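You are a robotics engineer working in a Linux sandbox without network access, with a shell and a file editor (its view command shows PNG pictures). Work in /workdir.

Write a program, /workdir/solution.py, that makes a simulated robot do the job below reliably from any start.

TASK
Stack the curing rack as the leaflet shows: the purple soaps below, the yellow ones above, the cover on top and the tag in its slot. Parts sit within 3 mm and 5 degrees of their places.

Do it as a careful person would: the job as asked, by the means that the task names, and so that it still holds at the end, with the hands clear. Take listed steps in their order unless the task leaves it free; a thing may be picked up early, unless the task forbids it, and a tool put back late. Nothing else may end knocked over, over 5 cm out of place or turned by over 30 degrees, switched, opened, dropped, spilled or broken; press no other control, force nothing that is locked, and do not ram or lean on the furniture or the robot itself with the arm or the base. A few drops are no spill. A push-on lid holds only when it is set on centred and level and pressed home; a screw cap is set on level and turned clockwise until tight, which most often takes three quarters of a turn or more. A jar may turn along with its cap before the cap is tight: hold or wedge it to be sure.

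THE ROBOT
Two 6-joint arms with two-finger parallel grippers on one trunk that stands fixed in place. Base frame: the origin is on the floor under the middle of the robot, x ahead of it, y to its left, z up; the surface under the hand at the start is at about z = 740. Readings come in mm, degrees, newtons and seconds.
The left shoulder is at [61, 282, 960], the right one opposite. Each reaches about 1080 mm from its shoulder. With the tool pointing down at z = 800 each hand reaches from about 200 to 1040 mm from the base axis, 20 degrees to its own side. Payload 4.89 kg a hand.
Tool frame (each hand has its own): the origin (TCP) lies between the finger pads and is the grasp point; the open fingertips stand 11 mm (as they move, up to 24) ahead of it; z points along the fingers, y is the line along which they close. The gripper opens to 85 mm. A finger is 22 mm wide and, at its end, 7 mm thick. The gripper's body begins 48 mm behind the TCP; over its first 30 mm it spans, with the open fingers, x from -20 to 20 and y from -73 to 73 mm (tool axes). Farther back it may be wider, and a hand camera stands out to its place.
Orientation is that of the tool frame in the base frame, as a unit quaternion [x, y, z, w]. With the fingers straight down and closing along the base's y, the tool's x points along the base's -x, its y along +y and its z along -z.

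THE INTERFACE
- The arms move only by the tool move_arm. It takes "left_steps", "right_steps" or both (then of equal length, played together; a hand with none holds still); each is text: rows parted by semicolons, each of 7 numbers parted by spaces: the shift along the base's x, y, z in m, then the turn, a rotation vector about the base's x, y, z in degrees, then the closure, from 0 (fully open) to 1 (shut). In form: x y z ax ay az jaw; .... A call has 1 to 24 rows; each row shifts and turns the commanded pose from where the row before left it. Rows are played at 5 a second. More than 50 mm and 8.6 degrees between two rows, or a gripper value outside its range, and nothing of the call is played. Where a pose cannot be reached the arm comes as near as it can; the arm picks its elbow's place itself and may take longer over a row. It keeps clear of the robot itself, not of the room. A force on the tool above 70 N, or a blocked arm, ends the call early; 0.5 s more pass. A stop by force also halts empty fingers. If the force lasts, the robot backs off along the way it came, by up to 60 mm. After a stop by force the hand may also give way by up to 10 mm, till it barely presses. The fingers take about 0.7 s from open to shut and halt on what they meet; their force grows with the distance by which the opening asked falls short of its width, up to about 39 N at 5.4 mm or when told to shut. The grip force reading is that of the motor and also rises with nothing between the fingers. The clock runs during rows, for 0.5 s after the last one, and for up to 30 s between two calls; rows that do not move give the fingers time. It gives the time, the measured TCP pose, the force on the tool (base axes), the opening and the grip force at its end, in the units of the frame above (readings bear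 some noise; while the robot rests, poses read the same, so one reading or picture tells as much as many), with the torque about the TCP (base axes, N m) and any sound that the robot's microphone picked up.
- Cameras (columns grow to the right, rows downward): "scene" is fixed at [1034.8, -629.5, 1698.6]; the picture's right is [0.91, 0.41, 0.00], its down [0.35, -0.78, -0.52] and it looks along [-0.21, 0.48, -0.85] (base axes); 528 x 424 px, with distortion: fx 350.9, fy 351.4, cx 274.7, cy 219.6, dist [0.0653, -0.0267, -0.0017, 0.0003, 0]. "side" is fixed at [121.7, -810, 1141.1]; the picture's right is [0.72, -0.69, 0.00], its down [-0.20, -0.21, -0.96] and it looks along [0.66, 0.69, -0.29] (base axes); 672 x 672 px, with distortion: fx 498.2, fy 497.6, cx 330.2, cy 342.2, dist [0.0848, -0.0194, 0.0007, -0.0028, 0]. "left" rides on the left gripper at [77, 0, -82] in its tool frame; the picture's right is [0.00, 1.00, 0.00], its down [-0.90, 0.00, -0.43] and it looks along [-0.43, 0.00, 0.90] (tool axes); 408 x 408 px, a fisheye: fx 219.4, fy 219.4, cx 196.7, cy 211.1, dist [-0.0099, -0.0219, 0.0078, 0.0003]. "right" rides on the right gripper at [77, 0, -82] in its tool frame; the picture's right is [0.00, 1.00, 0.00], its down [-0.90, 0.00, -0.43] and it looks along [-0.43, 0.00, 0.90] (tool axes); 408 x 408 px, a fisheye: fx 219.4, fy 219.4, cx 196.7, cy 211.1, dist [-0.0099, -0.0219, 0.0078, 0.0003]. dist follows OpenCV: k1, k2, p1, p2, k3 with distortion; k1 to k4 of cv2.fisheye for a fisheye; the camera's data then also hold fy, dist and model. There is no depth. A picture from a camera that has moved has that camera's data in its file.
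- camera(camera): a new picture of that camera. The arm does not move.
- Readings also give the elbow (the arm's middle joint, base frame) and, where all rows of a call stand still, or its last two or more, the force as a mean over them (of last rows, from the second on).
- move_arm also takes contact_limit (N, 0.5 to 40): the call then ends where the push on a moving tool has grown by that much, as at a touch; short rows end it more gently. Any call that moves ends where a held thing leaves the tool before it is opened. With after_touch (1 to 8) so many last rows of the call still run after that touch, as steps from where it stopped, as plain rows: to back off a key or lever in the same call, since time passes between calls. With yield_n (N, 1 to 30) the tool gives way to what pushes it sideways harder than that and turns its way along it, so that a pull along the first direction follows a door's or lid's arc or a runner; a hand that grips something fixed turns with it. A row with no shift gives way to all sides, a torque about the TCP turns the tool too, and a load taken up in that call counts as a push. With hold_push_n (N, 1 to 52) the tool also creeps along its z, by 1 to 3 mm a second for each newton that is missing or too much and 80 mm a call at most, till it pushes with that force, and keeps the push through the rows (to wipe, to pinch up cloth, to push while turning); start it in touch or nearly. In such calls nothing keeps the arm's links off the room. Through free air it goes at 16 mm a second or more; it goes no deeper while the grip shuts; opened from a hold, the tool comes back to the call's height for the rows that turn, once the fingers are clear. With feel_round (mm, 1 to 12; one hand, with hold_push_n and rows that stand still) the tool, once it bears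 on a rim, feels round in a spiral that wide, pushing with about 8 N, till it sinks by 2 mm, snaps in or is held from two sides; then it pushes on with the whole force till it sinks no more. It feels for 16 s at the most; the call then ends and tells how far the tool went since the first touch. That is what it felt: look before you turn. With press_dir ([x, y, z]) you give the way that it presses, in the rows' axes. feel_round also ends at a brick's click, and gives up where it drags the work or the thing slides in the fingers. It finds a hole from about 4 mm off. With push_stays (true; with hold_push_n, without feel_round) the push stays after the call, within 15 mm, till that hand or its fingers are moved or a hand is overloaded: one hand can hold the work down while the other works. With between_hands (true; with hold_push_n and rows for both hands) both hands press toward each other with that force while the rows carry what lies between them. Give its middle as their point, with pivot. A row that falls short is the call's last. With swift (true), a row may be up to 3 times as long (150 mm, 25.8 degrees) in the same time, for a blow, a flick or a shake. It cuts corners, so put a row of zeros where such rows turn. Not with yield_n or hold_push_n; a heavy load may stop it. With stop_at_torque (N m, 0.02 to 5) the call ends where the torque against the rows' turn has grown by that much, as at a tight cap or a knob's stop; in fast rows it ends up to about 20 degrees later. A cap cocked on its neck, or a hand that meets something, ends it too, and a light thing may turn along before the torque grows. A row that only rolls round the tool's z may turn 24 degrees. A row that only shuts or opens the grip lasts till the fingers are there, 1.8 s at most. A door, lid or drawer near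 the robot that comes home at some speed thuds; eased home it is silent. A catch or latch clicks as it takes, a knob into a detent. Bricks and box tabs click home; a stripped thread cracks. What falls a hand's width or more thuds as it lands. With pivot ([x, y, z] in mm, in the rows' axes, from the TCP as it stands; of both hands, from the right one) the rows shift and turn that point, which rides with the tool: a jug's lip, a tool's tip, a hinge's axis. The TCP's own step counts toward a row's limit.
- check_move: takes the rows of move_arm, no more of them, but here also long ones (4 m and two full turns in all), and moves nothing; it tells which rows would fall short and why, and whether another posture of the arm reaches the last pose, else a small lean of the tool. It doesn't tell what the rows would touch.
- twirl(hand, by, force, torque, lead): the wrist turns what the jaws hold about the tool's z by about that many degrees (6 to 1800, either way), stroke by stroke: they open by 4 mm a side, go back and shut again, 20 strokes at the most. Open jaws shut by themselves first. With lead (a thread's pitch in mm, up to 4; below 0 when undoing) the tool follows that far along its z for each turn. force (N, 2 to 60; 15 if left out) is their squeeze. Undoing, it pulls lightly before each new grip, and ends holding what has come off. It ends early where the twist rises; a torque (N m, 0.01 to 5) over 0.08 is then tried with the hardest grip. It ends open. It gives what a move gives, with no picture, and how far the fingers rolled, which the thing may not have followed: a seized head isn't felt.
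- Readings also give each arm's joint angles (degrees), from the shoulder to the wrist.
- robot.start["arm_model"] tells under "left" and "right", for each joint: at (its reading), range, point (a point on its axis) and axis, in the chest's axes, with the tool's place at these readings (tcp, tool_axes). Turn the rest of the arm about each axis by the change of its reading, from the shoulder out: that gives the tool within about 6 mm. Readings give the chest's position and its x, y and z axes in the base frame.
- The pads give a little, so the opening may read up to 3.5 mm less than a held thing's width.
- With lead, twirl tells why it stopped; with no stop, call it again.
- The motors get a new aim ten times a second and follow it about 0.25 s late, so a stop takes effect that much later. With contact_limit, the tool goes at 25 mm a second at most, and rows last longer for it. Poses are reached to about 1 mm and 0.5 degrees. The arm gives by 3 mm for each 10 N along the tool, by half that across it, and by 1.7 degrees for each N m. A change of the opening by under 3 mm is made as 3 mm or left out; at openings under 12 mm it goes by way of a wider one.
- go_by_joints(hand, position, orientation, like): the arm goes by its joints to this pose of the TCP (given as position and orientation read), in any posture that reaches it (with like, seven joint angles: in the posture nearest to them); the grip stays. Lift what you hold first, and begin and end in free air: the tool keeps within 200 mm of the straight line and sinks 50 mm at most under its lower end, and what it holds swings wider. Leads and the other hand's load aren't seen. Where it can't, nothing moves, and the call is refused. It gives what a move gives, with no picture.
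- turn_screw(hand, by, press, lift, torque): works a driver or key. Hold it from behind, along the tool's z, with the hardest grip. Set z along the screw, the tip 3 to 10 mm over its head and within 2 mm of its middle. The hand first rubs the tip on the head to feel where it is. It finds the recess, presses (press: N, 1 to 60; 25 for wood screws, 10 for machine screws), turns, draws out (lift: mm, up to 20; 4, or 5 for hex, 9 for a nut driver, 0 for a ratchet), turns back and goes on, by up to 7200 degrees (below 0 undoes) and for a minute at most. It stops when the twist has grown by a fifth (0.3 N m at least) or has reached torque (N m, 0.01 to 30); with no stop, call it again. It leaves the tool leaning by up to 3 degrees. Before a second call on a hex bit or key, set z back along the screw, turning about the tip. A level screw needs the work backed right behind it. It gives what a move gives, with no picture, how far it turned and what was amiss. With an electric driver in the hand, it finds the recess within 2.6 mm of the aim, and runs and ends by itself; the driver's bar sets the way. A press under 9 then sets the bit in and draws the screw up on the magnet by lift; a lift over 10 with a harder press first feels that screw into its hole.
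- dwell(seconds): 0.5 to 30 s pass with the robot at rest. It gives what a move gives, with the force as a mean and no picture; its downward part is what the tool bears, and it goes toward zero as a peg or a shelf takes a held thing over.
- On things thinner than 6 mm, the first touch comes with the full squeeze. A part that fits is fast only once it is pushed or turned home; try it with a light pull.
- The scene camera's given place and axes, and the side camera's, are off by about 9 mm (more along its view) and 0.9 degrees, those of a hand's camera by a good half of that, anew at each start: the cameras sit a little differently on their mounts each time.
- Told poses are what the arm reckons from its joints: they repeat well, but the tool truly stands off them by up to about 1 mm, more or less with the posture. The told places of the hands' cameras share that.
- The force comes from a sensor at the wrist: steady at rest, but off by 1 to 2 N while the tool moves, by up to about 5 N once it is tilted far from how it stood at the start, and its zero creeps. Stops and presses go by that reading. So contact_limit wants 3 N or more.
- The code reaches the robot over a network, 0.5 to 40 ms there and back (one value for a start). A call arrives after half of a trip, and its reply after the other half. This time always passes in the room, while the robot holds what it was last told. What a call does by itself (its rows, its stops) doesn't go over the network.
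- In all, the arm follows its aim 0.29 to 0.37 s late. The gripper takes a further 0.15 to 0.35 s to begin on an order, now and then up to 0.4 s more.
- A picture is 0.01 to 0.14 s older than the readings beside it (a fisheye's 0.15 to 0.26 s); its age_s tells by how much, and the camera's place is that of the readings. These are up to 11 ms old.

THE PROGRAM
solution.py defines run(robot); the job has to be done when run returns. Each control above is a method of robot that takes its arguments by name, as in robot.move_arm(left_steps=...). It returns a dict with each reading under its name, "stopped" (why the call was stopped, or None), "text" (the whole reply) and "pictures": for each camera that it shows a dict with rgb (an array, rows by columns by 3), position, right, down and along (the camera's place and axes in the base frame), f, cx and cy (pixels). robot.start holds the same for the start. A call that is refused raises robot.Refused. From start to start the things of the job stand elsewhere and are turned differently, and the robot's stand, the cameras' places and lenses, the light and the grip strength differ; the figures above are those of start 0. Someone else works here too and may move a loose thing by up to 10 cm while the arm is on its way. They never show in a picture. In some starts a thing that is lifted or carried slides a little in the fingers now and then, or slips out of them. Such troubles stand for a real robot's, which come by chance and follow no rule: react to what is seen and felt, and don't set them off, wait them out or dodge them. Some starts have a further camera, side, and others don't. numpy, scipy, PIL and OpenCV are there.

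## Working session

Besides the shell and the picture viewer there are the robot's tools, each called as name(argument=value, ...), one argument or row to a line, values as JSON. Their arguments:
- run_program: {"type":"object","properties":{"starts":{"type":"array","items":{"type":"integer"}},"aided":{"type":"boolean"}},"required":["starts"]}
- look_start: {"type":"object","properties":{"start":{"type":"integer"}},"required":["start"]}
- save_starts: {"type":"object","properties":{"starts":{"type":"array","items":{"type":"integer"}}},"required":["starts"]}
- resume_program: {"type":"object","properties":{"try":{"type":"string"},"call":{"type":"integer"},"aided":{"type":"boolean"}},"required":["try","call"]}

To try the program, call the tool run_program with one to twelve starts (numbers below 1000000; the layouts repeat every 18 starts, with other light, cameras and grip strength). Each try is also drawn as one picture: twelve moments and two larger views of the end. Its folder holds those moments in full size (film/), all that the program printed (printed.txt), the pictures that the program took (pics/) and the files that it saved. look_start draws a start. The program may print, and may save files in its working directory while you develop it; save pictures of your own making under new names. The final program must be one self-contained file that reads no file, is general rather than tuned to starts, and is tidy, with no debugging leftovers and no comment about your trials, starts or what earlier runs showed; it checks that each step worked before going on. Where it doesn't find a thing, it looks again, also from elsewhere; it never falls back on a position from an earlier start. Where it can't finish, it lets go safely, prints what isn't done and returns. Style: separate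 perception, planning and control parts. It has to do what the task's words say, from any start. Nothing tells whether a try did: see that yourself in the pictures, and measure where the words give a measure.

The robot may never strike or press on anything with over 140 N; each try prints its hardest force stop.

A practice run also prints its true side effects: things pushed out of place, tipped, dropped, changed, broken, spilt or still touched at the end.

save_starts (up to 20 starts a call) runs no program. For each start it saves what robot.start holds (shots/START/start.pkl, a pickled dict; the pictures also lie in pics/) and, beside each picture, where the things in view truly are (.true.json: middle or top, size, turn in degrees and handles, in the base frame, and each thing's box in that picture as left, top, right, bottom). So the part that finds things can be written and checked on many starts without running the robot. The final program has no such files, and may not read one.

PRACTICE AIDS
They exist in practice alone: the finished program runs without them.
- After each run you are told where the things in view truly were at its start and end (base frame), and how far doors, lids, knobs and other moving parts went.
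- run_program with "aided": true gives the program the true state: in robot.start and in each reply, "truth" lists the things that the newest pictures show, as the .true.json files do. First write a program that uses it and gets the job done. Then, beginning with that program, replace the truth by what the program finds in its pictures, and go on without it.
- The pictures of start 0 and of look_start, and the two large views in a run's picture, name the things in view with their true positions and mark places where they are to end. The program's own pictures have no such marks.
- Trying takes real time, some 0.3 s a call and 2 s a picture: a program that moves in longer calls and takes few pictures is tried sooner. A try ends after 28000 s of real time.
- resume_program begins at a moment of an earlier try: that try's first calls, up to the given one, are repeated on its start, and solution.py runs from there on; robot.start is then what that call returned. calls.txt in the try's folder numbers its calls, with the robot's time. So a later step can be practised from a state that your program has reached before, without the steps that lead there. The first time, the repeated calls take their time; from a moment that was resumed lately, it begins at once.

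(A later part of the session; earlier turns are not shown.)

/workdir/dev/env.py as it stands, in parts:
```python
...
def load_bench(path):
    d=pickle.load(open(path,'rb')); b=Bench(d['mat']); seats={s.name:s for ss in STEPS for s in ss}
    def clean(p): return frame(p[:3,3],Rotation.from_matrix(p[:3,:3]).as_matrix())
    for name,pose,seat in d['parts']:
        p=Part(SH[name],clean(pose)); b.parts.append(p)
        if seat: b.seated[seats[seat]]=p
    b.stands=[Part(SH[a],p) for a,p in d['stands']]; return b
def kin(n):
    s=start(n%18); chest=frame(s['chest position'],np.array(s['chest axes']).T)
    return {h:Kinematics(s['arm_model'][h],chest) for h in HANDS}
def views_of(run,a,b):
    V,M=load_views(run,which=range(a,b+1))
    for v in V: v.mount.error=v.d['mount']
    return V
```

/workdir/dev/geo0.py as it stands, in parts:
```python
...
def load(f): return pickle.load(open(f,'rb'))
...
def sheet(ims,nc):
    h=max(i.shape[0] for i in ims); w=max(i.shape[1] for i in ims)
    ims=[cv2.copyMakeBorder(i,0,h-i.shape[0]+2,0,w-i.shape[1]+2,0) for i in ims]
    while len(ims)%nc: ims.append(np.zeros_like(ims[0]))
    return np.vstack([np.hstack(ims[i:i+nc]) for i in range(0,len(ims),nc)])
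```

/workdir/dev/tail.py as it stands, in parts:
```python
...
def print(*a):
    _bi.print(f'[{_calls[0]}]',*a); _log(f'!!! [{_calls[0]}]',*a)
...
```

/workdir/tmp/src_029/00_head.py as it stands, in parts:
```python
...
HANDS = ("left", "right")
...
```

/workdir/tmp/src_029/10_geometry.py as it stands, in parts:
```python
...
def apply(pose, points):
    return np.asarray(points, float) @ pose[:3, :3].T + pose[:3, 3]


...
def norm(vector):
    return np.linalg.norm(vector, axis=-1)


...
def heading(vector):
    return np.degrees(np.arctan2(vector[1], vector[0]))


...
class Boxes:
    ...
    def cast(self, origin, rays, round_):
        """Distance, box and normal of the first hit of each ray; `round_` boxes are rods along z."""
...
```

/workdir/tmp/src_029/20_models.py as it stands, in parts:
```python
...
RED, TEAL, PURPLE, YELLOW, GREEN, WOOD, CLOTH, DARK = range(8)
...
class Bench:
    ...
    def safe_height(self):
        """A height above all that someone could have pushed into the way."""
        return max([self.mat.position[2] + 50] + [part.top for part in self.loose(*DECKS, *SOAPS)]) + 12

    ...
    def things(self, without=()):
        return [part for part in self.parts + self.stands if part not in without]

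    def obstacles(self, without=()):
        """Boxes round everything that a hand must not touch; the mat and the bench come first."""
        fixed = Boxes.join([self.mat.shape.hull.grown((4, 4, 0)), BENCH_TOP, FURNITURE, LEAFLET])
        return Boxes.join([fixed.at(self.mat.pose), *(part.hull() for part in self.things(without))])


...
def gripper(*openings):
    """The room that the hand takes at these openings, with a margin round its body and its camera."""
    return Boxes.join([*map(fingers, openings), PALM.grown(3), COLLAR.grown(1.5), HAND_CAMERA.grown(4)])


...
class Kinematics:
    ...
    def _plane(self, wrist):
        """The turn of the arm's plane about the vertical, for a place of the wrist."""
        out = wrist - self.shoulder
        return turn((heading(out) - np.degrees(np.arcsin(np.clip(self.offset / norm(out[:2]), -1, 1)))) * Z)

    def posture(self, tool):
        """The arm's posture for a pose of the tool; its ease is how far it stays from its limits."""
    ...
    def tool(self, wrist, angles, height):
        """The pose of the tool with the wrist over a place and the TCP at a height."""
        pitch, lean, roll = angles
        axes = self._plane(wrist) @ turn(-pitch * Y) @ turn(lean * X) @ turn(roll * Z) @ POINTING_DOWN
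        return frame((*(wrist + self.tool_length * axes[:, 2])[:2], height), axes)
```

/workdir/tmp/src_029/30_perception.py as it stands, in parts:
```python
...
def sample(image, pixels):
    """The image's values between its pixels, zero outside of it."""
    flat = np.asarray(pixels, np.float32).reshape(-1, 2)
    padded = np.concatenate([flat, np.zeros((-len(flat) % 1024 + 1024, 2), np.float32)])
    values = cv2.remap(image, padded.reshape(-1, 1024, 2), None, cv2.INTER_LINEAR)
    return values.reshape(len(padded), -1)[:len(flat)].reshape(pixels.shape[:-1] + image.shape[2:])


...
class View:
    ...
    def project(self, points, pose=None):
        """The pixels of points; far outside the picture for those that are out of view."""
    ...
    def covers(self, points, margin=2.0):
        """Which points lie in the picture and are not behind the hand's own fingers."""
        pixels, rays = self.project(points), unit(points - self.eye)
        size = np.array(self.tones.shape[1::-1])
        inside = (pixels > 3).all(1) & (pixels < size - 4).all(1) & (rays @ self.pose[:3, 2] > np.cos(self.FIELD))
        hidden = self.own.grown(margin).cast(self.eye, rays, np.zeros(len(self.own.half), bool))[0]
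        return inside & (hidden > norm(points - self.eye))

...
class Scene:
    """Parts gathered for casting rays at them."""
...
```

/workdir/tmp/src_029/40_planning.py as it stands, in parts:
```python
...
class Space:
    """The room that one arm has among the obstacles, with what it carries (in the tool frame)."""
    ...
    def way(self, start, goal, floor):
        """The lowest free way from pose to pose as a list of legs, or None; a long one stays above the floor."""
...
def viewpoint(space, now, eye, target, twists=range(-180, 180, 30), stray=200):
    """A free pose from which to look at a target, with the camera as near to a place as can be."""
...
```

View /workdir/runs/030_start56/film.png

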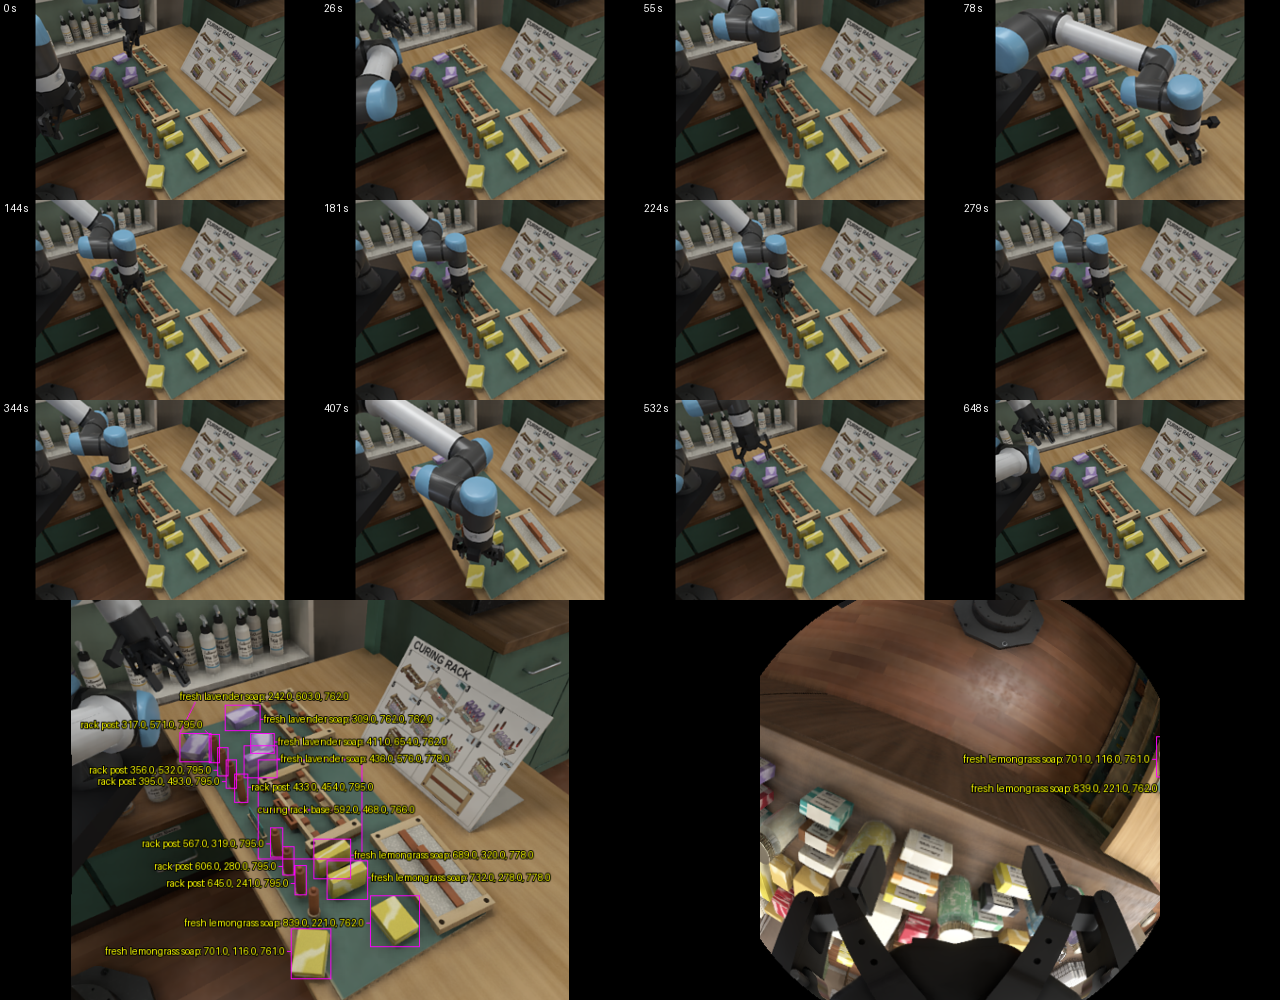

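```bash
cd /workdir; cat dev/env.py | head -80; cat dev/show.py; cat dev/mont.py; for r in 61 63 64 66 60; do echo == $r; grep -v '^review' runs/030_start$r/log.txt | grep -B8 -A12 '^!!!.*Trouble' | cut -c1-170 | sed -E 's/ +/ /g' ; done | head -230
```

```text
import sys,time,glob,pickle,json
sys.path.insert(0,'dev')
for f in sorted(glob.glob('src/*.py')): exec(compile(open(f).read(),f,'exec'))
import geo0 as g
np.set_printoptions(suppress=True,precision=2,linewidth=170)
def start(n): return pickle.load(open(f'shots/{n}/start.pkl','rb'))
def truth(n):
    out={}
    for f in glob.glob(f'shots/{n}/pics/*.true.json'):
        for t in json.load(open(f))['things']: out[(t['name'],tuple(t['centre']))]=t
    return list(out.values())
def toolpose(s,h): return frame(s[h+'_position'],Rotation.from_quat(s[h+'_orientation']).as_matrix())
def start_views(s):
    out={}
    for c,p in s['pictures'].items():
        v=View(p,Mount(),toolpose(s,c) if c in HANDS else None); v.rgb=p['rgb']; out[c]=v
    return out
def kit_frame(n):
    T=truth(n); P=np.array([t['centre'] for t in T if t['name']=='rack post'])
    d=np.linalg.svd(P[:,:2]-P[:,:2].mean(0))[2][0]; d=d*np.sign(d[1]); yaw=heading(d)-90
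    b=[t for t in T if 'base' in t['name']][0]['centre']
    R=turn(yaw*Z); L=(P-b)@R; y0=L[:,1].max()-260 if np.sum(L[:,1]>0)==4 else L[:,1].min()+260
    return frame(np.array([b[0],b[1],749])+R@[L[:,0].mean()+124,y0,0],R)
def load_views(run,mounts=None,which=None):
    mounts=mounts or {h:Mount() for h in HANDS}; out=[]
    for f in sorted(glob.glob(f'runs/{run}/v*.pkl')):
        n=int(f[-7:-4])
        if which is not None and n not in which: continue
        d=pickle.load(open(f,'rb')); v=View(d['picture'],mounts[d['hand']],d['tool'],d['opening']); v.rgb=d['picture']['rgb']; v.hand=d['hand']; v.n=n; v.d=d; out.append(v)
    return out,mounts
def draw(v,parts,others=None,scale=2,gain=1.5,crop=None):
    im=cv2.resize(np.clip(v.rgb[...,::-1]*gain,0,255).astype(np.uint8),None,fx=scale,fy=scale,interpolation=cv2.INTER_CUBIC)
    for p in parts:
        loc=visible_edges(p,v,others if others is not None else parts)[0]
        for u in v.project(apply(p.pose,loc)): cv2.circle(im,tuple(np.rint((u+.5)*scale-.5).astype(int)),0,(0,255,0),-1)
    if crop is not None:
        c=(v.project(crop[0][None])[0]*scale).astype(int); r=crop[1]*scale; im=cv2.copyMakeBorder(im,r,r,r,r,0)[c[1]:c[1]+2*r,c[0]:c[0]+2*r]
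    return im
def compare(n,parts):
    errs=[]
    for t in truth(n%18):
        sh={'curing rack base':BASE,'rack post':POST,'fresh lavender soap':PURPLE_SOAP,'fresh lemongrass soap':YELLOW_SOAP}.get(t['name'])
        if sh is None: continue
        c=[p for p in parts if p.shape is sh]
        if not c: errs.append((sh.name,None)); continue
        mid=lambda p: apply(p.pose,(-1,0,17)) if sh is BASE else p.position
        p=min(c,key=lambda p:norm(mid(p)-t['centre'])); errs.append((sh.name,mid(p)-t['centre']))
    return errs
def found(n):
    d=pickle.load(open(f'tmp/found{n}.pkl','rb')); M={h:Mount() for h in HANDS}
    for h in HANDS: M[h].error=d['mounts'][h]
    S={s.name:s for s in KIT}
    return d['mat'],[Part(S[a],p) for a,p in d['parts']],M
SH={s.name:s for s in (*KIT,TAG_HOLDER,POST_HOLDER)}
def load_sight(run,n,name):
    V,M=load_views(run,which=[n]); v=V[0]; v.mount.error=v.d['mount']
    d=pickle.load(open(glob.glob(f'runs/{run}/s{n:03d}_{name}*.pkl')[0],'rb'))
    return v,Part(SH[d['part'][0]],d['part'][1]),Part(SH[d['part'][0]],d['part'][2]),[Part(SH[a],p) for a,p in d['things']],d
def load_bench(path):
    d=pickle.load(open(path,'rb')); b=Bench(d['mat']); seats={s.name:s for ss in STEPS for s in ss}
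    def clean(p): return frame(p[:3,3],Rotation.from_matrix(p[:3,:3]).as_matrix())
    for name,pose,seat in d['parts']:
        p=Part(SH[name],clean(pose)); b.parts.append(p)
        if seat: b.seated[seats[seat]]=p
    b.stands=[Part(SH[a],p) for a,p in d['stands']]; return b
def kin(n):
    s=start(n%18); chest=frame(s['chest position'],np.array(s['chest axes']).T)
    return {h:Kinematics(s['arm_model'][h],chest) for h in HANDS}
def views_of(run,a,b):
    V,M=load_views(run,which=range(a,b+1))
    for v in V: v.mount.error=v.d['mount']
    return V
# show.py scale radius run:n:name ...   (red = prior, green = fitted)
exec(open('dev/env.py').read())
sc=float(sys.argv[1]); r=int(sys.argv[2]); ims=[]
for a in sys.argv[3:]:
    run,n,name=a.split(':'); v,p0,p1,oth,d=load_sight(run,int(n),name)
    g_=min(2.5,130/np.median(v.rgb.max(2)))
    im=cv2.resize(np.clip(v.rgb[...,::-1]*g_,0,255).astype(np.uint8),None,fx=sc,fy=sc,interpolation=cv2.INTER_CUBIC)
    for p,col in ((p0,(0,0,255)),(p1,(0,255,0))):
        loc=visible_edges(p,v,oth)[0]
        for u in v.project(apply(p.pose,loc)): cv2.circle(im,tuple(np.rint((u+.5)*sc-.5).astype(int)),int(sc>=3),col,-1)
    if r:
        c=(v.project(p1.position[None])[0]*sc).astype(int); R=int(r*sc); im=cv2.copyMakeBorder(im,R,R,R,R,0)[c[1]:c[1]+2*R,c[0]:c[0]+2*R].copy()
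    cv2.putText(im,a[4:],(4,14),0,.45,(0,255,255),1); ims.append(im)
cv2.imwrite('tmp/a.png',g.sheet(ims,min(len(ims),max(1,1400//ims[0].shape[1]))))
import sys,cv2,numpy as np
out=sys.argv[1]; sc=float(sys.argv[2]); nc=int(sys.argv[3]); ims=[]
for f in sys.argv[4:]:
    im=cv2.imread(f); im=cv2.resize(im,None,fx=sc,fy=sc,interpolation=cv2.INTER_CUBIC if sc>=1 else cv2.INTER_AREA)
    cv2.putText(im,f.split('/')[-1][:-4],(4,16),0,0.55,(0,255,255),1); ims.append(im)
h=max(i.shape[0] for i in ims); w=max(i.shape[1] for i in ims)
ims=[cv2.copyMakeBorder(i,0,h-i.shape[0],0,w-i.shape[1],0) for i in ims]
while len(ims)%nc: ims.append(np.zeros_like(ims[0]))
cv2.imwrite(out,np.vstack([np.hstack(ims[i:i+nc]) for i in range(0,len(ims),nc)]))
== 61
 v127 tray: e0.81 c0.82 n324 [-0.21 -0.59 0. ] [ 0. 0. -0.01]
 v128 hand post: e0.92 c0.93 n83 
 v128 tray: e0.84 c0.97 n245 [ 0.13 0.05 -0.02] [-0. -0. -0.09]
 lower [0. 0. 0.] True at [0.47 0.43 0.46] [-0.7 -0.7 1.8] w 20.0
 v129 post: e0.84 c0.97 n131 [ 0.73 0.49 -0.31] [-0.12 -0.02 -0. ]
move [547] t1531 cover [ 856. -260. 749.] cover right 18.0 [-0. -0. -1.] [ 0. -0. -1.] cpu0
 v132 cover: e0.88 c0.99 n692 [ 0.82 0.39 -0.12] [ 0.01 0.02 -0.08]
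 v133 cover: e0.13 c0.00 n510 [-0.07 -0.31 -0. ] [-0. -0. 0.19]
!!! [555] Trouble: the cover is not where it was.
 hand left [ 482. 431.1 1029.5] [ 0.01 0. -1. ] [-0.34 0.94 0. ] 28.4 None
 hand right [ 857.3 -258.9 830.9] [-0.01 0. -1. ] [-1. -0. 0.01] 31.6 None
stock [589] v134-147 lacking {} stands 9
 lost cover [ 857. -259. 749.]
 new cover [ 768. -259. 749.] [-0. 0. 1.]
move [596] t1635 cover [ 768. -259. 749.] cover right 18.0 [-0. 0. -1.] [ 0. -0. -1.] cpu0
 v150 cover: e0.88 c0.99 n704 [ 0.13 -0.01 -0.1 ] [0.01 0.02 0.03]
 v151 cover: e0.87 c1.00 n507 [ 0.24 0.16 -0.06] [0.03 0.01 0.02]
 v152 hand cover: e0.89 c0.97 n440 
 v152 tray: e0.84 c0.77 n134 [ 0.33 0.34 -0.06] [-0. 0. -0.13]
 v153 cover: e0.89 c1.00 n441 [0.43 1.28 0.3 ] [-0.02 0.11 0.11]
 v153 cover: e0.89 c1.00 n442 [0.44 1.28 0.33] [-0.02 0.14 0.1 ]
== 63
calibrated 0.86 10 [-0.01 2.46 2.32 -0.5 0.2 -0.15]
calibrated 0.85 9 [ 2.68 0.84 -8.72 0.39 0.12 -0.16]
stock [59] v0-23 lacking {} stands 9
move [59] t316 tag [709. -27. 769.] tag left 2.0 [-0. -0. -1.] [-0. 0. -1.] cpu0
 v24 tag: e0.78 c0.00 n87 [0.1 0.01 0. ] [0. 0. 0.42]
!!! [64] Trouble: the tag is not where it was.
 hand left [709.9 -26.8 845.7] [ 0. 0. -1.] [ 1. -0.01 0. ] 85.2 None
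 hand right [ 481. -431.6 1030.6] [ 0. -0. -1.] [0.34 0.94 0. ] 85.2 None
stock [96] v25-38 lacking {'tag': 1} stands 9
 lost tag [709. -27. 769.]
stock [125] v39-50 lacking {} stands 9
 new tag [710. -27. 769.] [-0. -0. 1.]
move [125] t467 tag [710. -27. 769.] tag right 2.0 [-0. -0. -1.] [ 0. 0. -1.] cpu0
 v51 tag: e0.94 c0.95 n109 [0.31 0.35 0. ] [-0. -0. 0.15]
 v52 tag: e0.80 c0.95 n116 [-0.11 -0.04 -0. ] [ 0. -0.01 -0.12]
 v53 base: e0.82 c0.97 n661 [0.66 0.55 0.06] [-0. -0. -0.33]
 v54 base: e0.78 c0.97 n644 [0.02 0.19 0.05] [-0. -0. -0.03]
 lower [0. 0. 0.] True at [-0.63 -0.26 -0.94] [-1.4 -0.5 3.3] w 2.4
== 64
calibrated 0.87 10 [ -3.71 0.92 -13.28 -0.28 -0.17 -0.01]
calibrated 0.83 8 [ 0.77 1.79 -12.89 0.06 0.24 0.61]
stock [58] v0-23 lacking {} stands 9
move [58] t298 tag [675. 34. 769.] tag right 2.0 [-0. 0. -1.] [-0. 0. -1.] cpu0
 v24 tag: e0.59 c0.07 n88 [-0.32 0.07 0. ] [-0. -0. -0.14]
!!! [61] Trouble: the tag is not where it was.
 hand left [ 481.6 431.4 1029.5] [ 0. -0. -1.] [-0.34 0.94 -0. ] 85.3 None
 hand right [675.3 34.4 846.2] [ 0. -0. -1.] [-1. 0.01 -0. ] 85.3 None
stock [95] v25-38 lacking {'tag': 1} stands 9
 lost tag [675. 34. 769.]
stock [124] v39-50 lacking {} stands 9
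 new tag [677. 35. 769.] [0. 0. 1.]
move [124] t448 tag [677. 35. 769.] tag left 2.0 [ 0. 0. -1.] [ 0. 0. -1.] cpu0
 v51 tag: e0.72 c0.79 n109 [-1.35 0.01 0. ] [ 0. -0. -0.21]
 v52 tag: e0.84 c0.72 n116 [ 0.22 0.04 -0. ] [ 0. -0.01 0.51]
 v53 base: e0.83 c0.87 n635 [-0.2 0.36 0.03] [ 0. -0. -0.03]
 v54 base: e0.83 c0.91 n604 [ 0.34 -0.02 0.01] [-0. -0. -0.03]
 lower [0. 0. 0.] True at [ 0.34 -0.13 -0.27] [-0.9 -0.8 4.9] w 2.0
== 66
 lower [ 0.1 5. -0. ] False at [-0.51 4.72 9.3 ] [-0.8 0.9 1.4] w 80.4
 lower [-0.1 -5. 0. ] False at [ 0.41 -4.6 8.4 ] [-0.6 1.2 2.2] w 80.4
 lower [-4. 0. 0.] False at [-3.33 0.04 10.59] [-1. 0.9 1.1] w 80.4
 lower [-4. 2.5 -0. ] False at [-3.83 2.64 10.49] [-0.6 0.3 0.4] w 80.4
 lower [-4. -2.5 0. ] False at [-3.73 -2.36 10.69] [-0.6 1. 0.9] w 80.4
 lower [ 4. -0. -0.] False at [ 4.37 -0.02 10.18] [-1.3 0.6 0.8] w 80.4
 lower [ 4. 2.5 -0. ] False at [ 4.45 2.87 10.42] [-1. 1.1 1.4] w 80.4
 lower [ 4. -2.5 0. ] False at [ 4.93 -2.99 10.14] [-1. 1.6 1. ] w 80.4
!!! [195] Trouble: the purple soap does not go in.
 hand left [809.6 -20. 841.4] [-0. -0.57 -0.82] [-1. 0.01 -0. ] 80.4 purple soap
 hand right [ 482.1 -431.7 1029.7] [-0. 0. -1.] [0.34 0.94 0. ] 85.3 None
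 v45 purple soap: e0.57 c0.39 n83 [-0.07 -0.05 0.47] [ 0.04 -0.01 -0.05]
 v45 purple soap: e0.58 c0.41 n83 [-0.16 -0.05 0.26] [ 0.04 -0.44 -0.06]
 v45 hand purple soap: e0.61 c0.41 n83 
 gone? v53 tag [743. -50. 785.] n848 l0.31
stock [239] v46-59 lacking {} stands 9
move [239] t731 purple soap [638. 306. 760.] purple soap 3 left 80.0 [ 0.69 0.58 -0.42] [-0.01 -0.57 -0.82] cpu10
 v60 purple soap: e0.77 c0.95 n197 [ 0.37 0.96 -0.03] [-0. -0.03 -0.04]
 v61 purple soap: e0.40 c0.70 n197 [-0.02 0.52 -0.05] [-0.02 -0. -0.28]
 v62 purple soap: e0.54 c0.90 n83 [-2.35 0.03 0.52] [ 0.02 0.03 -0.03]
 v62 purple soap: e0.53 c0.94 n85 [-0.9 0.07 -0.43] [ 0.02 1.07 -0.01]
--
 v138 hand post: e0.87 c0.94 n101 
 v138 tray: e0.84 c0.70 n262 [ 0.03 0.75 -0.04] [-0. 0. -0.08]
 lower [0. 0. 0.] True at [-0.74 -0.34 0.67] [-0.5 -0.5 5.5] w 20.0
 v139 post: e0.86 c0.97 n138 [-0.25 -0.94 -0.54] [-0.13 0.02 -0. ]
move [594] t1576 cover [ 924. -390. 744.] cover right 18.0 [-0.01 0.03 -1. ] [ 0. -0. -1.] cpu0
 v142 cover: e0.91 c1.00 n706 [ 0.19 -0.14 0. ] [-0.01 -0.02 -0.04]
 v143 cover: e0.91 c1.00 n514 [0.06 0.21 0.03] [ 0.01 -0.02 -0.01]
 stop [605] stopped in row 7 (right hand): the held thing left the tool; the commanded pose is now the measured one
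!!! [605] Trouble: the cover slipped out of the fingers.
 hand left [ 460.3 286.5 1031.2] [-0. -0.01 -1. ] [ 0. 1. -0.01] 28.4 None
 hand right [ 915.9 -392.5 898.5] [-0.01 0.04 -1. ] [ 0.99 0.12 -0. ] 0.0 cover
stock [635] v144-155 lacking {} stands 9
 new cover [ 918. -392. 744.] [0.01 0.03 1. ]
move [640] t1671 cover [ 918. -392. 744.] cover right 79.0 [ 0. 0.03 -1. ] [ 0. -0. -1.] cpu0
 v158 cover: e0.61 c0.98 n793 [ 0.43 0.83 -0.01] [0.01 0.02 0.09]
 v159 cover: e0.54 c1.00 n770 [ 0.15 0.19 -0.01] [0. 0.02 0.01]
 stop [650] stopped in row 15 (right hand): the held thing left the tool; the commanded pose is now the measured one
 sound [650] heard: thud
!!! [650] Trouble: the right arm was stopped on its way: stopped in row 15 (right hand): the held thing left the tool; the commanded pose is now the measured one.
 hand left [ 460.8 286.5 1031.2] [ 0. -0.01 -1. ] [ 0. 1. -0.01] 85.3 None
 hand right [ 898.1 -393.4 1035.2] [ 0. 0.04 -1. ] [-0.09 0.99 0.04] 65.9 cover
stock [687] v160-173 lacking {} stands 9
 new cover [ 897. -390. 744.] [0. 0.03 1. ]
move [692] t1780 cover [ 897. -390. 744.] cover right 18.0 [ 0. 0.03 -1. ] [ 0. -0. -1.] cpu0
 v176 cover: e0.89 c1.00 n706 [-0.11 -0.3 0.02] [ 0. 0.02 -0.07]
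 v177 cover: e0.89 c1.00 n514 [-0.04 -0.15 -0.08] [-0.01 0.01 0. ]
 v178 cover: e0.89 c0.99 n452 [ 1.78 1.23 -0.42] [-0.03 0.21 0.07]
 v178 cover: e0.91 c0.99 n450 [ 1.75 1.23 -0.38] [-0.03 0.29 0.07]
 v178 hand cover: e0.89 c0.99 n452 SLID [ 1.78 0. -0.42] [ 0. 0.21 -0. ]
 v178 tray: e0.80 c0.74 n133 [ 0.86 0.34 -0.03] [-0. 0. 0.13]
 v179 hand cover: e0.83 c0.97 n449 
== 60
 v75 hand post: e0.76 c0.86 n103 
 v75 base: e0.91 c0.49 n400 [ 0.05 -0.67 -0.01] [0. 0. 0.05]
 lower [0. 0. 0.] True at [ 0.52 0.1 -0.03] [0. 0. 3.3] w 19.6
 v76 post: e0.93 c0.98 n138 [ 0.75 0.46 -0.32] [-0.09 -0.15 -0. ]
move [328] t952 tray [1018. 354. 747.] None left 24.0 [ 0.43 -0.04 -0.9 ] [-0.01 -0.5 -0.87] cpu1
 v79 tray: e0.82 c0.97 n748 [0.42 0.16 0.07] [0.03 0.01 0.04]
 v80 tray: e0.79 c0.94 n680 [0.59 0.37 0.13] [0.01 0.01 0. ]
 stop [341] stopped in row 9 (left hand): the held thing left the tool; the commanded pose is now the measured one
!!! [341] Trouble: the tray slipped out of the fingers.
 hand left [1005. 237.6 925.9] [ 0.43 -0.04 -0.9 ] [ 0.04 1. -0.02] 0.0 tray
 hand right [ 482. -431.3 1032.2] [-0. 0.01 -1. ] [0.34 0.94 0.01] 28.3 None
 gone? v88 tag [795. -13. 784.] n758 l0.24
stock [375] v81-94 lacking {} stands 9
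 new tray [1015. 323. 749.] [0. 0. 1.]
move [381] t1058 tray [1015. 323. 749.] tray left 25.5 [ 0.03 -0.26 -0.97] [-0.01 -0.26 -0.97] cpu0
 v97 tray: e0.85 c0.93 n664 [ 0.7 0.36 -0.02] [ 0.01 -0.01 0.06]
 v98 tray: e0.84 c0.93 n648 [-0.15 -0.17 0.05] [-0.01 -0.01 -0.03]
 v99 hand tray: e0.87 c0.84 n527 
 v99 base: e0.93 c0.86 n222 [1.89 1.39 0.05] [-0. 0. 0.04]
 v100 hand tray: e0.87 c0.86 n526 
 v100 base: e0.85 c0.81 n113 [-0.18 0.28 0.02] [ 0. -0. -0.06]
--
 v140 tray: e0.86 c0.74 n234 [-0.09 0.27 0.02] [ 0. -0. -0.02]
 lower [0. 0. 0.] True at [0.16 0.06 0.29] [-0.3 -0.5 5.9] w 19.9
 v141 post: e0.90 c0.98 n142 [ 0.32 -0.2 -0.21] [-0.06 0.37 -0. ]
move [581] t1507 post [ 721. -271. 795.] upper post 2 right 20.0 [ 0.26 -0.01 -0.97] [ 0.25 0.06 -0.97] cpu1
 v142 post: e0.96 c0.97 n136 [ 0.09 0.07 -0.07] [-0.01 -0.04 -0. ]
 v143 post: e0.95 c0.97 n143 [ 0.11 0.04 -0.07] [-0.02 -0.03 -0. ]
 stop [593] stopped in row 14 (right hand): the held thing left the tool; the commanded pose is now the measured one
 sound [593] heard: thud
!!! [593] Trouble: the post slipped out of the fingers.
 hand left [ 477.7 358. 1030.2] [ 0.01 0. -1. ] [-0.17 0.99 -0. ] 28.3 None
 hand right [ 796.9 -213.1 959.9] [ 0.26 0.02 -0.97] [-0.09 1. -0. ] 0.0 post
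stock [624] v144-155 lacking {} stands 10
 new post [ 766. -235. 795.] [ 0. -0. 1.]
move [624] t1587 post [ 766. -235. 795.] upper post 2 right 20.0 [ 0.26 -0.01 -0.97] [ 0.25 0.06 -0.97] cpu1
 v156 post: e0.95 c0.96 n137 [-0.02 0.2 -0.06] [-0. -0.03 0. ]
 v157 post: e0.93 c0.96 n142 [ 0.07 0.08 -0.06] [ 0.01 -0.01 0. ]
 v158 hand post: e0.81 c0.94 n100 
 v158 tray: e0.81 c0.59 n318 [-0.45 -0.39 0.01] [ 0. -0. 0.15]
 v159 hand post: e0.80 c0.94 n100 
 v159 tray: e0.94 c0.69 n267 [0.6 0.29 0.03] [-0. 0. 0.04]
 lower [0. 0. 0.] True at [-0.17 0.12 1.06] [0.4 0.5 0.5] w 19.9
```

```bash
cd /workdir; cat > dev/crop.py <<'E'
# crop.py scale radius x,y,z run:n ...  : raw crops round a point
exec(open('dev/env.py').read())
sc=float(sys.argv[1]); r=int(sys.argv[2]); ims=[]
for a in sys.argv[3:]:
    if ':' not in a: P=np.array(a.split(','),float); continue
    run,n=a.split(':'); v=views_of(run,int(n),int(n))[0]
    g_=min(2.5,130/np.median(v.rgb.max(2)))
    im=cv2.resize(np.clip(v.rgb[...,::-1]*g_,0,255).astype(np.uint8),None,fx=sc,fy=sc,interpolation=cv2.INTER_CUBIC)
    c=(v.project(P[None])[0]*sc).astype(int); R=int(r*sc); im=cv2.copyMakeBorder(im,R,R,R,R,0)[c[1]:c[1]+2*R,c[0]:c[0]+2*R].copy()
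    cv2.putText(im,a[4:],(4,14),0,.45,(0,255,255),1); ims.append(im)
cv2.imwrite('tmp/a.png',g.sheet(ims,min(len(ims),max(1,1400//ims[0].shape[1]))))
E
python3 dev/crop.py 2 80 709,-27,769 030_start63:24 030_start63:51 675,34,769 030_start64:24 030_start64:51 497,382,769 030_start56:23 030_start56:24 030_start56:37 030_start56:38
```

```text
(no output)
```

View /workdir/tmp/a.png

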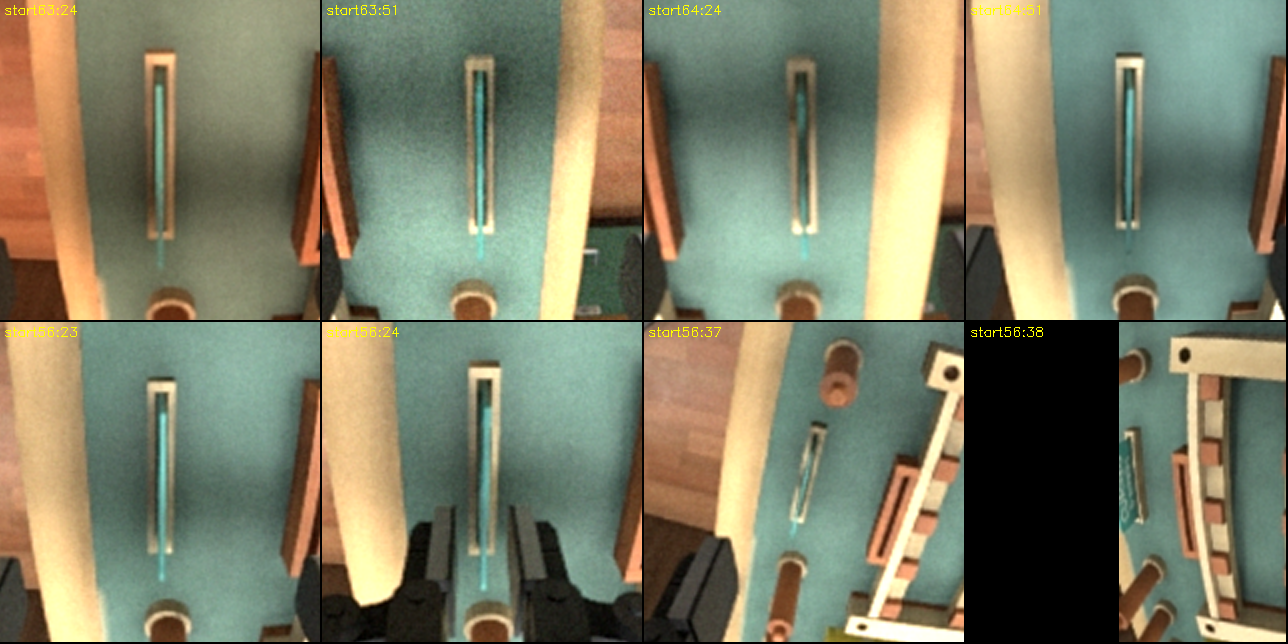

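```bash
cd /workdir; cat > dev/t40.py <<'E'
exec(open('dev/env.py').read())
import os
rows=[]
for run in sorted(glob.glob('runs/0[23]*')):
    bs=sorted(glob.glob(run+'/b*_after.pkl'))
    if not bs: continue
    try: b=load_bench(bs[0])
    except Exception as e: continue
    V=views_of(run[5:],0,23)
    for h in HANDS:
        out=[]
        for v in V:
            if v.hand!=h: continue
            P=apply(b.mat.pose,np.stack(np.meshgrid(np.arange(-160,160,8),np.arange(-420,420,8),[0.]),-1).reshape(-1,3))
            P=P[v.covers(P,5)]
            sc=Scene(b.things()); d=sc.cast(v.eye,P)[0]; P=P[d>5000]
            if len(P)<200: continue
            rgb=sample(cv2.GaussianBlur(v.rgb.astype(np.float32),(0,0),.6),v.project(P)); L=np.log(rgb+4)
            r,bl=L[:,0]-L[:,1],L[:,2]-L[:,1]
            out.append((np.median(r),np.median(bl),np.median(rgb.max(1)),r.std(),np.mean(sample(v.colours[GREEN],v.project(P))),np.mean(sample(v.colours[TEAL],v.project(P)))))
        if out:
            o=np.array(out); rows.append((run[5:],h,*np.median(o,0),np.ptp(o[:,0]),o[:,4].min()))
rows.sort(key=lambda r:r[2])
for r in rows[:8]+rows[-12:]: print(r[0],r[1][0],np.array(r[2:]))
A=np.array([r[2:] for r in rows]); print(len(A),A.mean(0),A.std(0),A.min(0),A.max(0))
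E
python3 dev/t40.py
```

```text
020_start18 l [-0.3  -0.02 93.2   0.09  0.92  0.    0.02  0.87]
025_start44 l [ -0.27  -0.09 106.6    0.09   0.92   0.     0.01   0.83]
030_start65 l [ -0.26  -0.04 106.49   0.08   0.94   0.     0.01   0.87]
030_start64 l [ -0.26  -0.07 104.36   0.12   0.85   0.     0.02   0.76]
029_start57 r [ -0.26  -0.09 109.25   0.1    0.91   0.     0.03   0.83]
025_start46 l [ -0.25  -0.12 110.95   0.08   0.91   0.     0.02   0.82]
020_start39 r [-0.25 -0.1  80.17  0.1   0.9   0.    0.02  0.81]
022_start26 r [ -0.25  -0.08 101.02   0.11   0.87   0.     0.01   0.82]
022_start42 r [-0.18 -0.14 92.4   0.14  0.86  0.    0.02  0.72]
029_start53 l [ -0.18  -0.16 104.95   0.08   0.93   0.     0.01   0.89]
020_start37 l [ -0.18  -0.11 116.87   0.15   0.82   0.     0.07   0.59]
029_start51 r [ -0.18  -0.14 102.46   0.11   0.89   0.     0.02   0.81]
020_start23 l [-0.17 -0.2  91.68  0.15  0.81  0.    0.02  0.66]
029_start62 r [-0.17 -0.14 88.29  0.09  0.89  0.    0.01  0.85]
020_start23 r [-0.16 -0.18 87.2   0.14  0.87  0.    0.04  0.76]
022_start27 l [ -0.16  -0.13 112.89   0.09   0.9    0.     0.02   0.81]
030_start61 r [-0.16 -0.15 87.03  0.07  0.92  0.    0.01  0.88]
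025_start43 r [ -0.16  -0.11 105.75   0.12   0.87   0.     0.01   0.79]
029_start55 r [-0.1  -0.13 85.74  0.14  0.8   0.    0.01  0.71]
030_start63 l [-0.04 -0.22 90.14  0.1   0.1   0.    0.02  0.06]
66 [-0.21 -0.11 98.5   0.1   0.88  0.    0.02  0.8 ] [ 0.04  0.04 10.2   0.02  0.1   0.    0.01  0.11] [-0.3  -0.22 80.17  0.05  0.1   0.    0.01  0.06] [ -0.04  -0.02 126.94   0.16   0.95   0.     0.07   0.92]
```

```bash
cd /workdir; cat > dev/t41.py <<'E'
exec(open('dev/env.py').read())
K=kin(56); run='030_start56'
b=load_bench(f'runs/{run}/f0222.pkl'); H=pickle.load(open(f'runs/{run}/h0222.pkl','rb'))
k=K['left']; print(k.shoulder,k.offset,k.wrist_length,k.tool_length)
t=H['left'][0]; p=k.posture(t); print('stopped',p.wrist,p.angles,p.ease,norm((p.wrist-k.shoulder)[:2]))
V=views_of(run,47,49)
for v in V:
    p=k.posture(v.tool); print(v.n,v.tool[:3,3],p.wrist,p.angles,p.ease,norm((p.wrist-k.shoulder)[:2]))
sp=Space(k,b.obstacles(),gripper(85)); mat=b.mat.pose
g_=viewpoint(sp,V[-1].tool,apply(mat,(-230,240,290)),apply(mat,(-90,.95*240,0)))
p=k.posture(g_); print('goal',g_[:3,3],p.wrist,p.angles,p.ease,norm((p.wrist-k.shoulder)[:2]))
for leg in sp.way(V[-1].tool,g_,b.safe_height()):
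    for q in leg[::2]:
        p=k.posture(q); print(q[:3,3],p.wrist,p.angles,round(p.ease),round(norm((p.wrist-k.shoulder)[:2])),round(heading(k._plane(p.wrist)[:,0])))
# all recorded wrist radii
r=[]
for f in glob.glob('runs/0[23]*/v*.pkl'):
    d=pickle.load(open(f,'rb')); kk=K[d['hand']]; w=kk.posture(d['tool']).wrist; r.append((round(norm((w-kk.shoulder)[:2])),f[5:]))
print(sorted(r)[:20])
E
python3 dev/t41.py; grep -n "26.3\|^9 \|^8 " runs/030_start56/calls.txt | head -3
```

```text
[ 60.  420.2 960. ] -134.03390849105674 100.0199176703938 242.04859000000013
stopped [ 178.87  528.5  1231.93] [ -6.06 -22.84 -20.97] 6.233394532354907 160.80482751312945
47 [ 203.8  682.6 1039.9] [ 129.97  627.43 1263.72] [  7.11 -21.28 -46.09] 8.923080044357022 218.7260433052365
48 [412.6 828.  963.2] [ 388.8   827.17 1204.07] [  2.49  -5.07 -35.97] 36.334407324087934 523.1939105761829
49 [523.5 716.  962.4] [ 506.09  711.81 1203.79] [  3.51  -2.38 -17.51] 37.67638083872444 532.9500640922968
goal [ 212.88  561.51 1019.21] [ 120.93  496.82 1233.57] [ -8.41 -26.46 -22.91] 9.890543363694661 97.88848624961793
[508.55 702.29 964.87] [ 489.35  702.46 1206.16] [  2.99  -3.43 -17.74] 35 514 48
[478.99 675.1  969.81] [ 455.85  683.77 1210.59] [  1.95  -5.52 -18.21] 30 476 50
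[449.98 648.3  974.75] [ 422.36  665.07 1214.63] [  0.92  -7.62 -18.68] 25 437 52
[421.67 622.06 979.69] [ 388.87  646.38 1218.27] [ -0.12  -9.71 -19.15] 21 399 54
[394.24 596.62 984.63] [ 355.38  627.68 1221.51] [ -1.16 -11.81 -19.62] 17 361 57
[367.95 572.38 989.57] [ 321.88  608.99 1224.36] [ -2.19 -13.9  -20.09] 14 323 60
[343.12 549.99 994.51] [ 288.39  590.29 1226.82] [ -3.23 -15.99 -20.56] 11 285 65
[320.19 530.64 999.45] [ 254.9  571.6 1228.9] [ -4.27 -18.09 -21.03] 8 247 71
[ 299.58  516.8  1004.39] [ 221.41  552.9  1230.61] [ -5.3  -20.18 -21.5 ] 7 209 79
[ 280.9   514.59 1009.33] [ 187.91  534.21 1231.95] [ -6.34 -22.28 -21.97] 6 171 93
[ 246.96  562.55 1014.27] [ 154.42  515.51 1232.93] [ -7.38 -24.37 -22.44] 9 134 133
[ 212.88  561.51 1019.21] [ 120.93  496.82 1233.57] [ -8.41 -26.46 -22.91] 10 98 142
[(214, '030_start56/v000.pkl'), (218, '030_start56/v081.pkl'), (219, '030_start56/v047.pkl'), (220, '030_start56/v030.pkl'), (220, '030_start56/v064.pkl'), (280, '020_start20/v003.pkl'), (289, '020_start20/v122.pkl'), (293, '020_start20/v115.pkl'), (297, '020_start20/v068.pkl'), (303, '025_start43/v119.pkl'), (304, '030_start61/v094.pkl'), (332, '025_start44/v090.pkl'), (335, '020_start20/v004.pkl'), (336, '029_start62/v093.pkl'), (342, '020_start20/v000.pkl'), (343, '030_start56/v006.pkl'), (347, '029_start53/v046.pkl'), (347, '029_start53/v047.pkl'), (347, '030_start56/v036.pkl'), (347, '030_start56/v053.pkl')]
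8:8 20.9 s camera
9:9 26.3 s move_arm
```

```bash
cd /workdir; grep -v '^review' runs/030_start66/log.txt | sed -E 's/ +/ /g' | cut -c1-150 | awk '/v39 /{p=1} p{print} /\[195\]/{exit}' | head -50;  python3 dev/show.py 2 100 030_start66:41:hand 030_start66:42:hand 030_start66:43:hand 030_start66:44:hand 030_start66:45:hand 030_start66:62:hand
```

```text
 v39 purple soap: e0.77 c0.94 n197 [0.66 1.68 0.05] [-0.02 0. 0.45]
 v40 purple soap: e0.35 c0.70 n197 [-0.16 0.06 0.1 ] [-0.01 0.02 -0.16]
 v41 purple soap: e0.46 c0.90 n83 [-1.7 -0.06 -1.36] [ 0.04 0.03 -0.05]
 v41 purple soap: e0.46 c0.87 n83 [-1.46 -0.07 -1.05] [ 0.04 0.88 -0.06]
 v41 hand purple soap: e0.46 c0.90 n83 SLID [-1.7 -0. -1.36] [-0. 0.03 0. ]
 v41 base: e0.84 c0.75 n644 [-0.09 0.28 0.02] [-0. 0. 0.02]
 v42 purple soap: e0.46 c0.91 n83 [-0.25 0.03 0.37] [ 0.02 -0. -0.03]
 v42 purple soap: e0.46 c0.91 n83 [-0.26 0.04 0.37] [ 0.02 -0.02 -0.03]
 v42 hand purple soap: e0.42 c0.91 n83 
 v42 base: e0.78 c0.67 n493 [ 0.18 -0.07 0.05] [-0. 0. 0.02]
 lower [0. 0. 0.] False at [-0.2 0.49 8.36] [-0.5 1.5 1.1] w 80.4
 v43 purple soap: e0.47 c0.91 n83 [-0.72 0.12 0.06] [ 0.03 0.02 -0.03]
 v43 purple soap: e0.46 c0.90 n83 [-0.54 0.11 0.15] [ 0.03 0.43 -0.04]
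 v43 hand purple soap: e0.45 c0.92 n83 
 v43 base: e0.80 c0.65 n494 [-0.05 0.22 0.01] [-0. 0. -0.03]
 lower [0. 0. 0.] False at [-0.02 -0.25 8.22] [-0.4 1. 0.9] w 80.4
 lower [ 0. 2.5 -0. ] False at [0.28 2.81 5.03] [-0.1 1.7 -0.5] w 80.4
 lower [-0. -2.5 0. ] False at [ 0.72 -2.53 8.35] [-0.3 1. 2. ] w 80.4
 v44 purple soap: e0.47 c0.92 n83 [-0.29 0.16 -0.33] [ 0.03 0.02 -0.03]
 v44 purple soap: e0.45 c0.93 n85 [ 0.51 -0.19 -1.01] [ 0.05 -0.14 -0.08]
 v44 hand purple soap: e0.41 c0.92 n83 
 v44 base: e0.77 c0.65 n493 [ 0.08 -0.1 0.03] [-0. 0. 0.07]
 lower [0. 0. 0.] False at [-0.09 0.1 8.3 ] [-0.4 0.8 1.2] w 80.4
 lower [ 0.1 5. -0. ] False at [-0.51 4.72 9.3 ] [-0.8 0.9 1.4] w 80.4
 lower [-0.1 -5. 0. ] False at [ 0.41 -4.6 8.4 ] [-0.6 1.2 2.2] w 80.4
 lower [-4. 0. 0.] False at [-3.33 0.04 10.59] [-1. 0.9 1.1] w 80.4
 lower [-4. 2.5 -0. ] False at [-3.83 2.64 10.49] [-0.6 0.3 0.4] w 80.4
 lower [-4. -2.5 0. ] False at [-3.73 -2.36 10.69] [-0.6 1. 0.9] w 80.4
 lower [ 4. -0. -0.] False at [ 4.37 -0.02 10.18] [-1.3 0.6 0.8] w 80.4
 lower [ 4. 2.5 -0. ] False at [ 4.45 2.87 10.42] [-1. 1.1 1.4] w 80.4
 lower [ 4. -2.5 0. ] False at [ 4.93 -2.99 10.14] [-1. 1.6 1. ] w 80.4
!!! [195] Trouble: the purple soap does not go in.
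```

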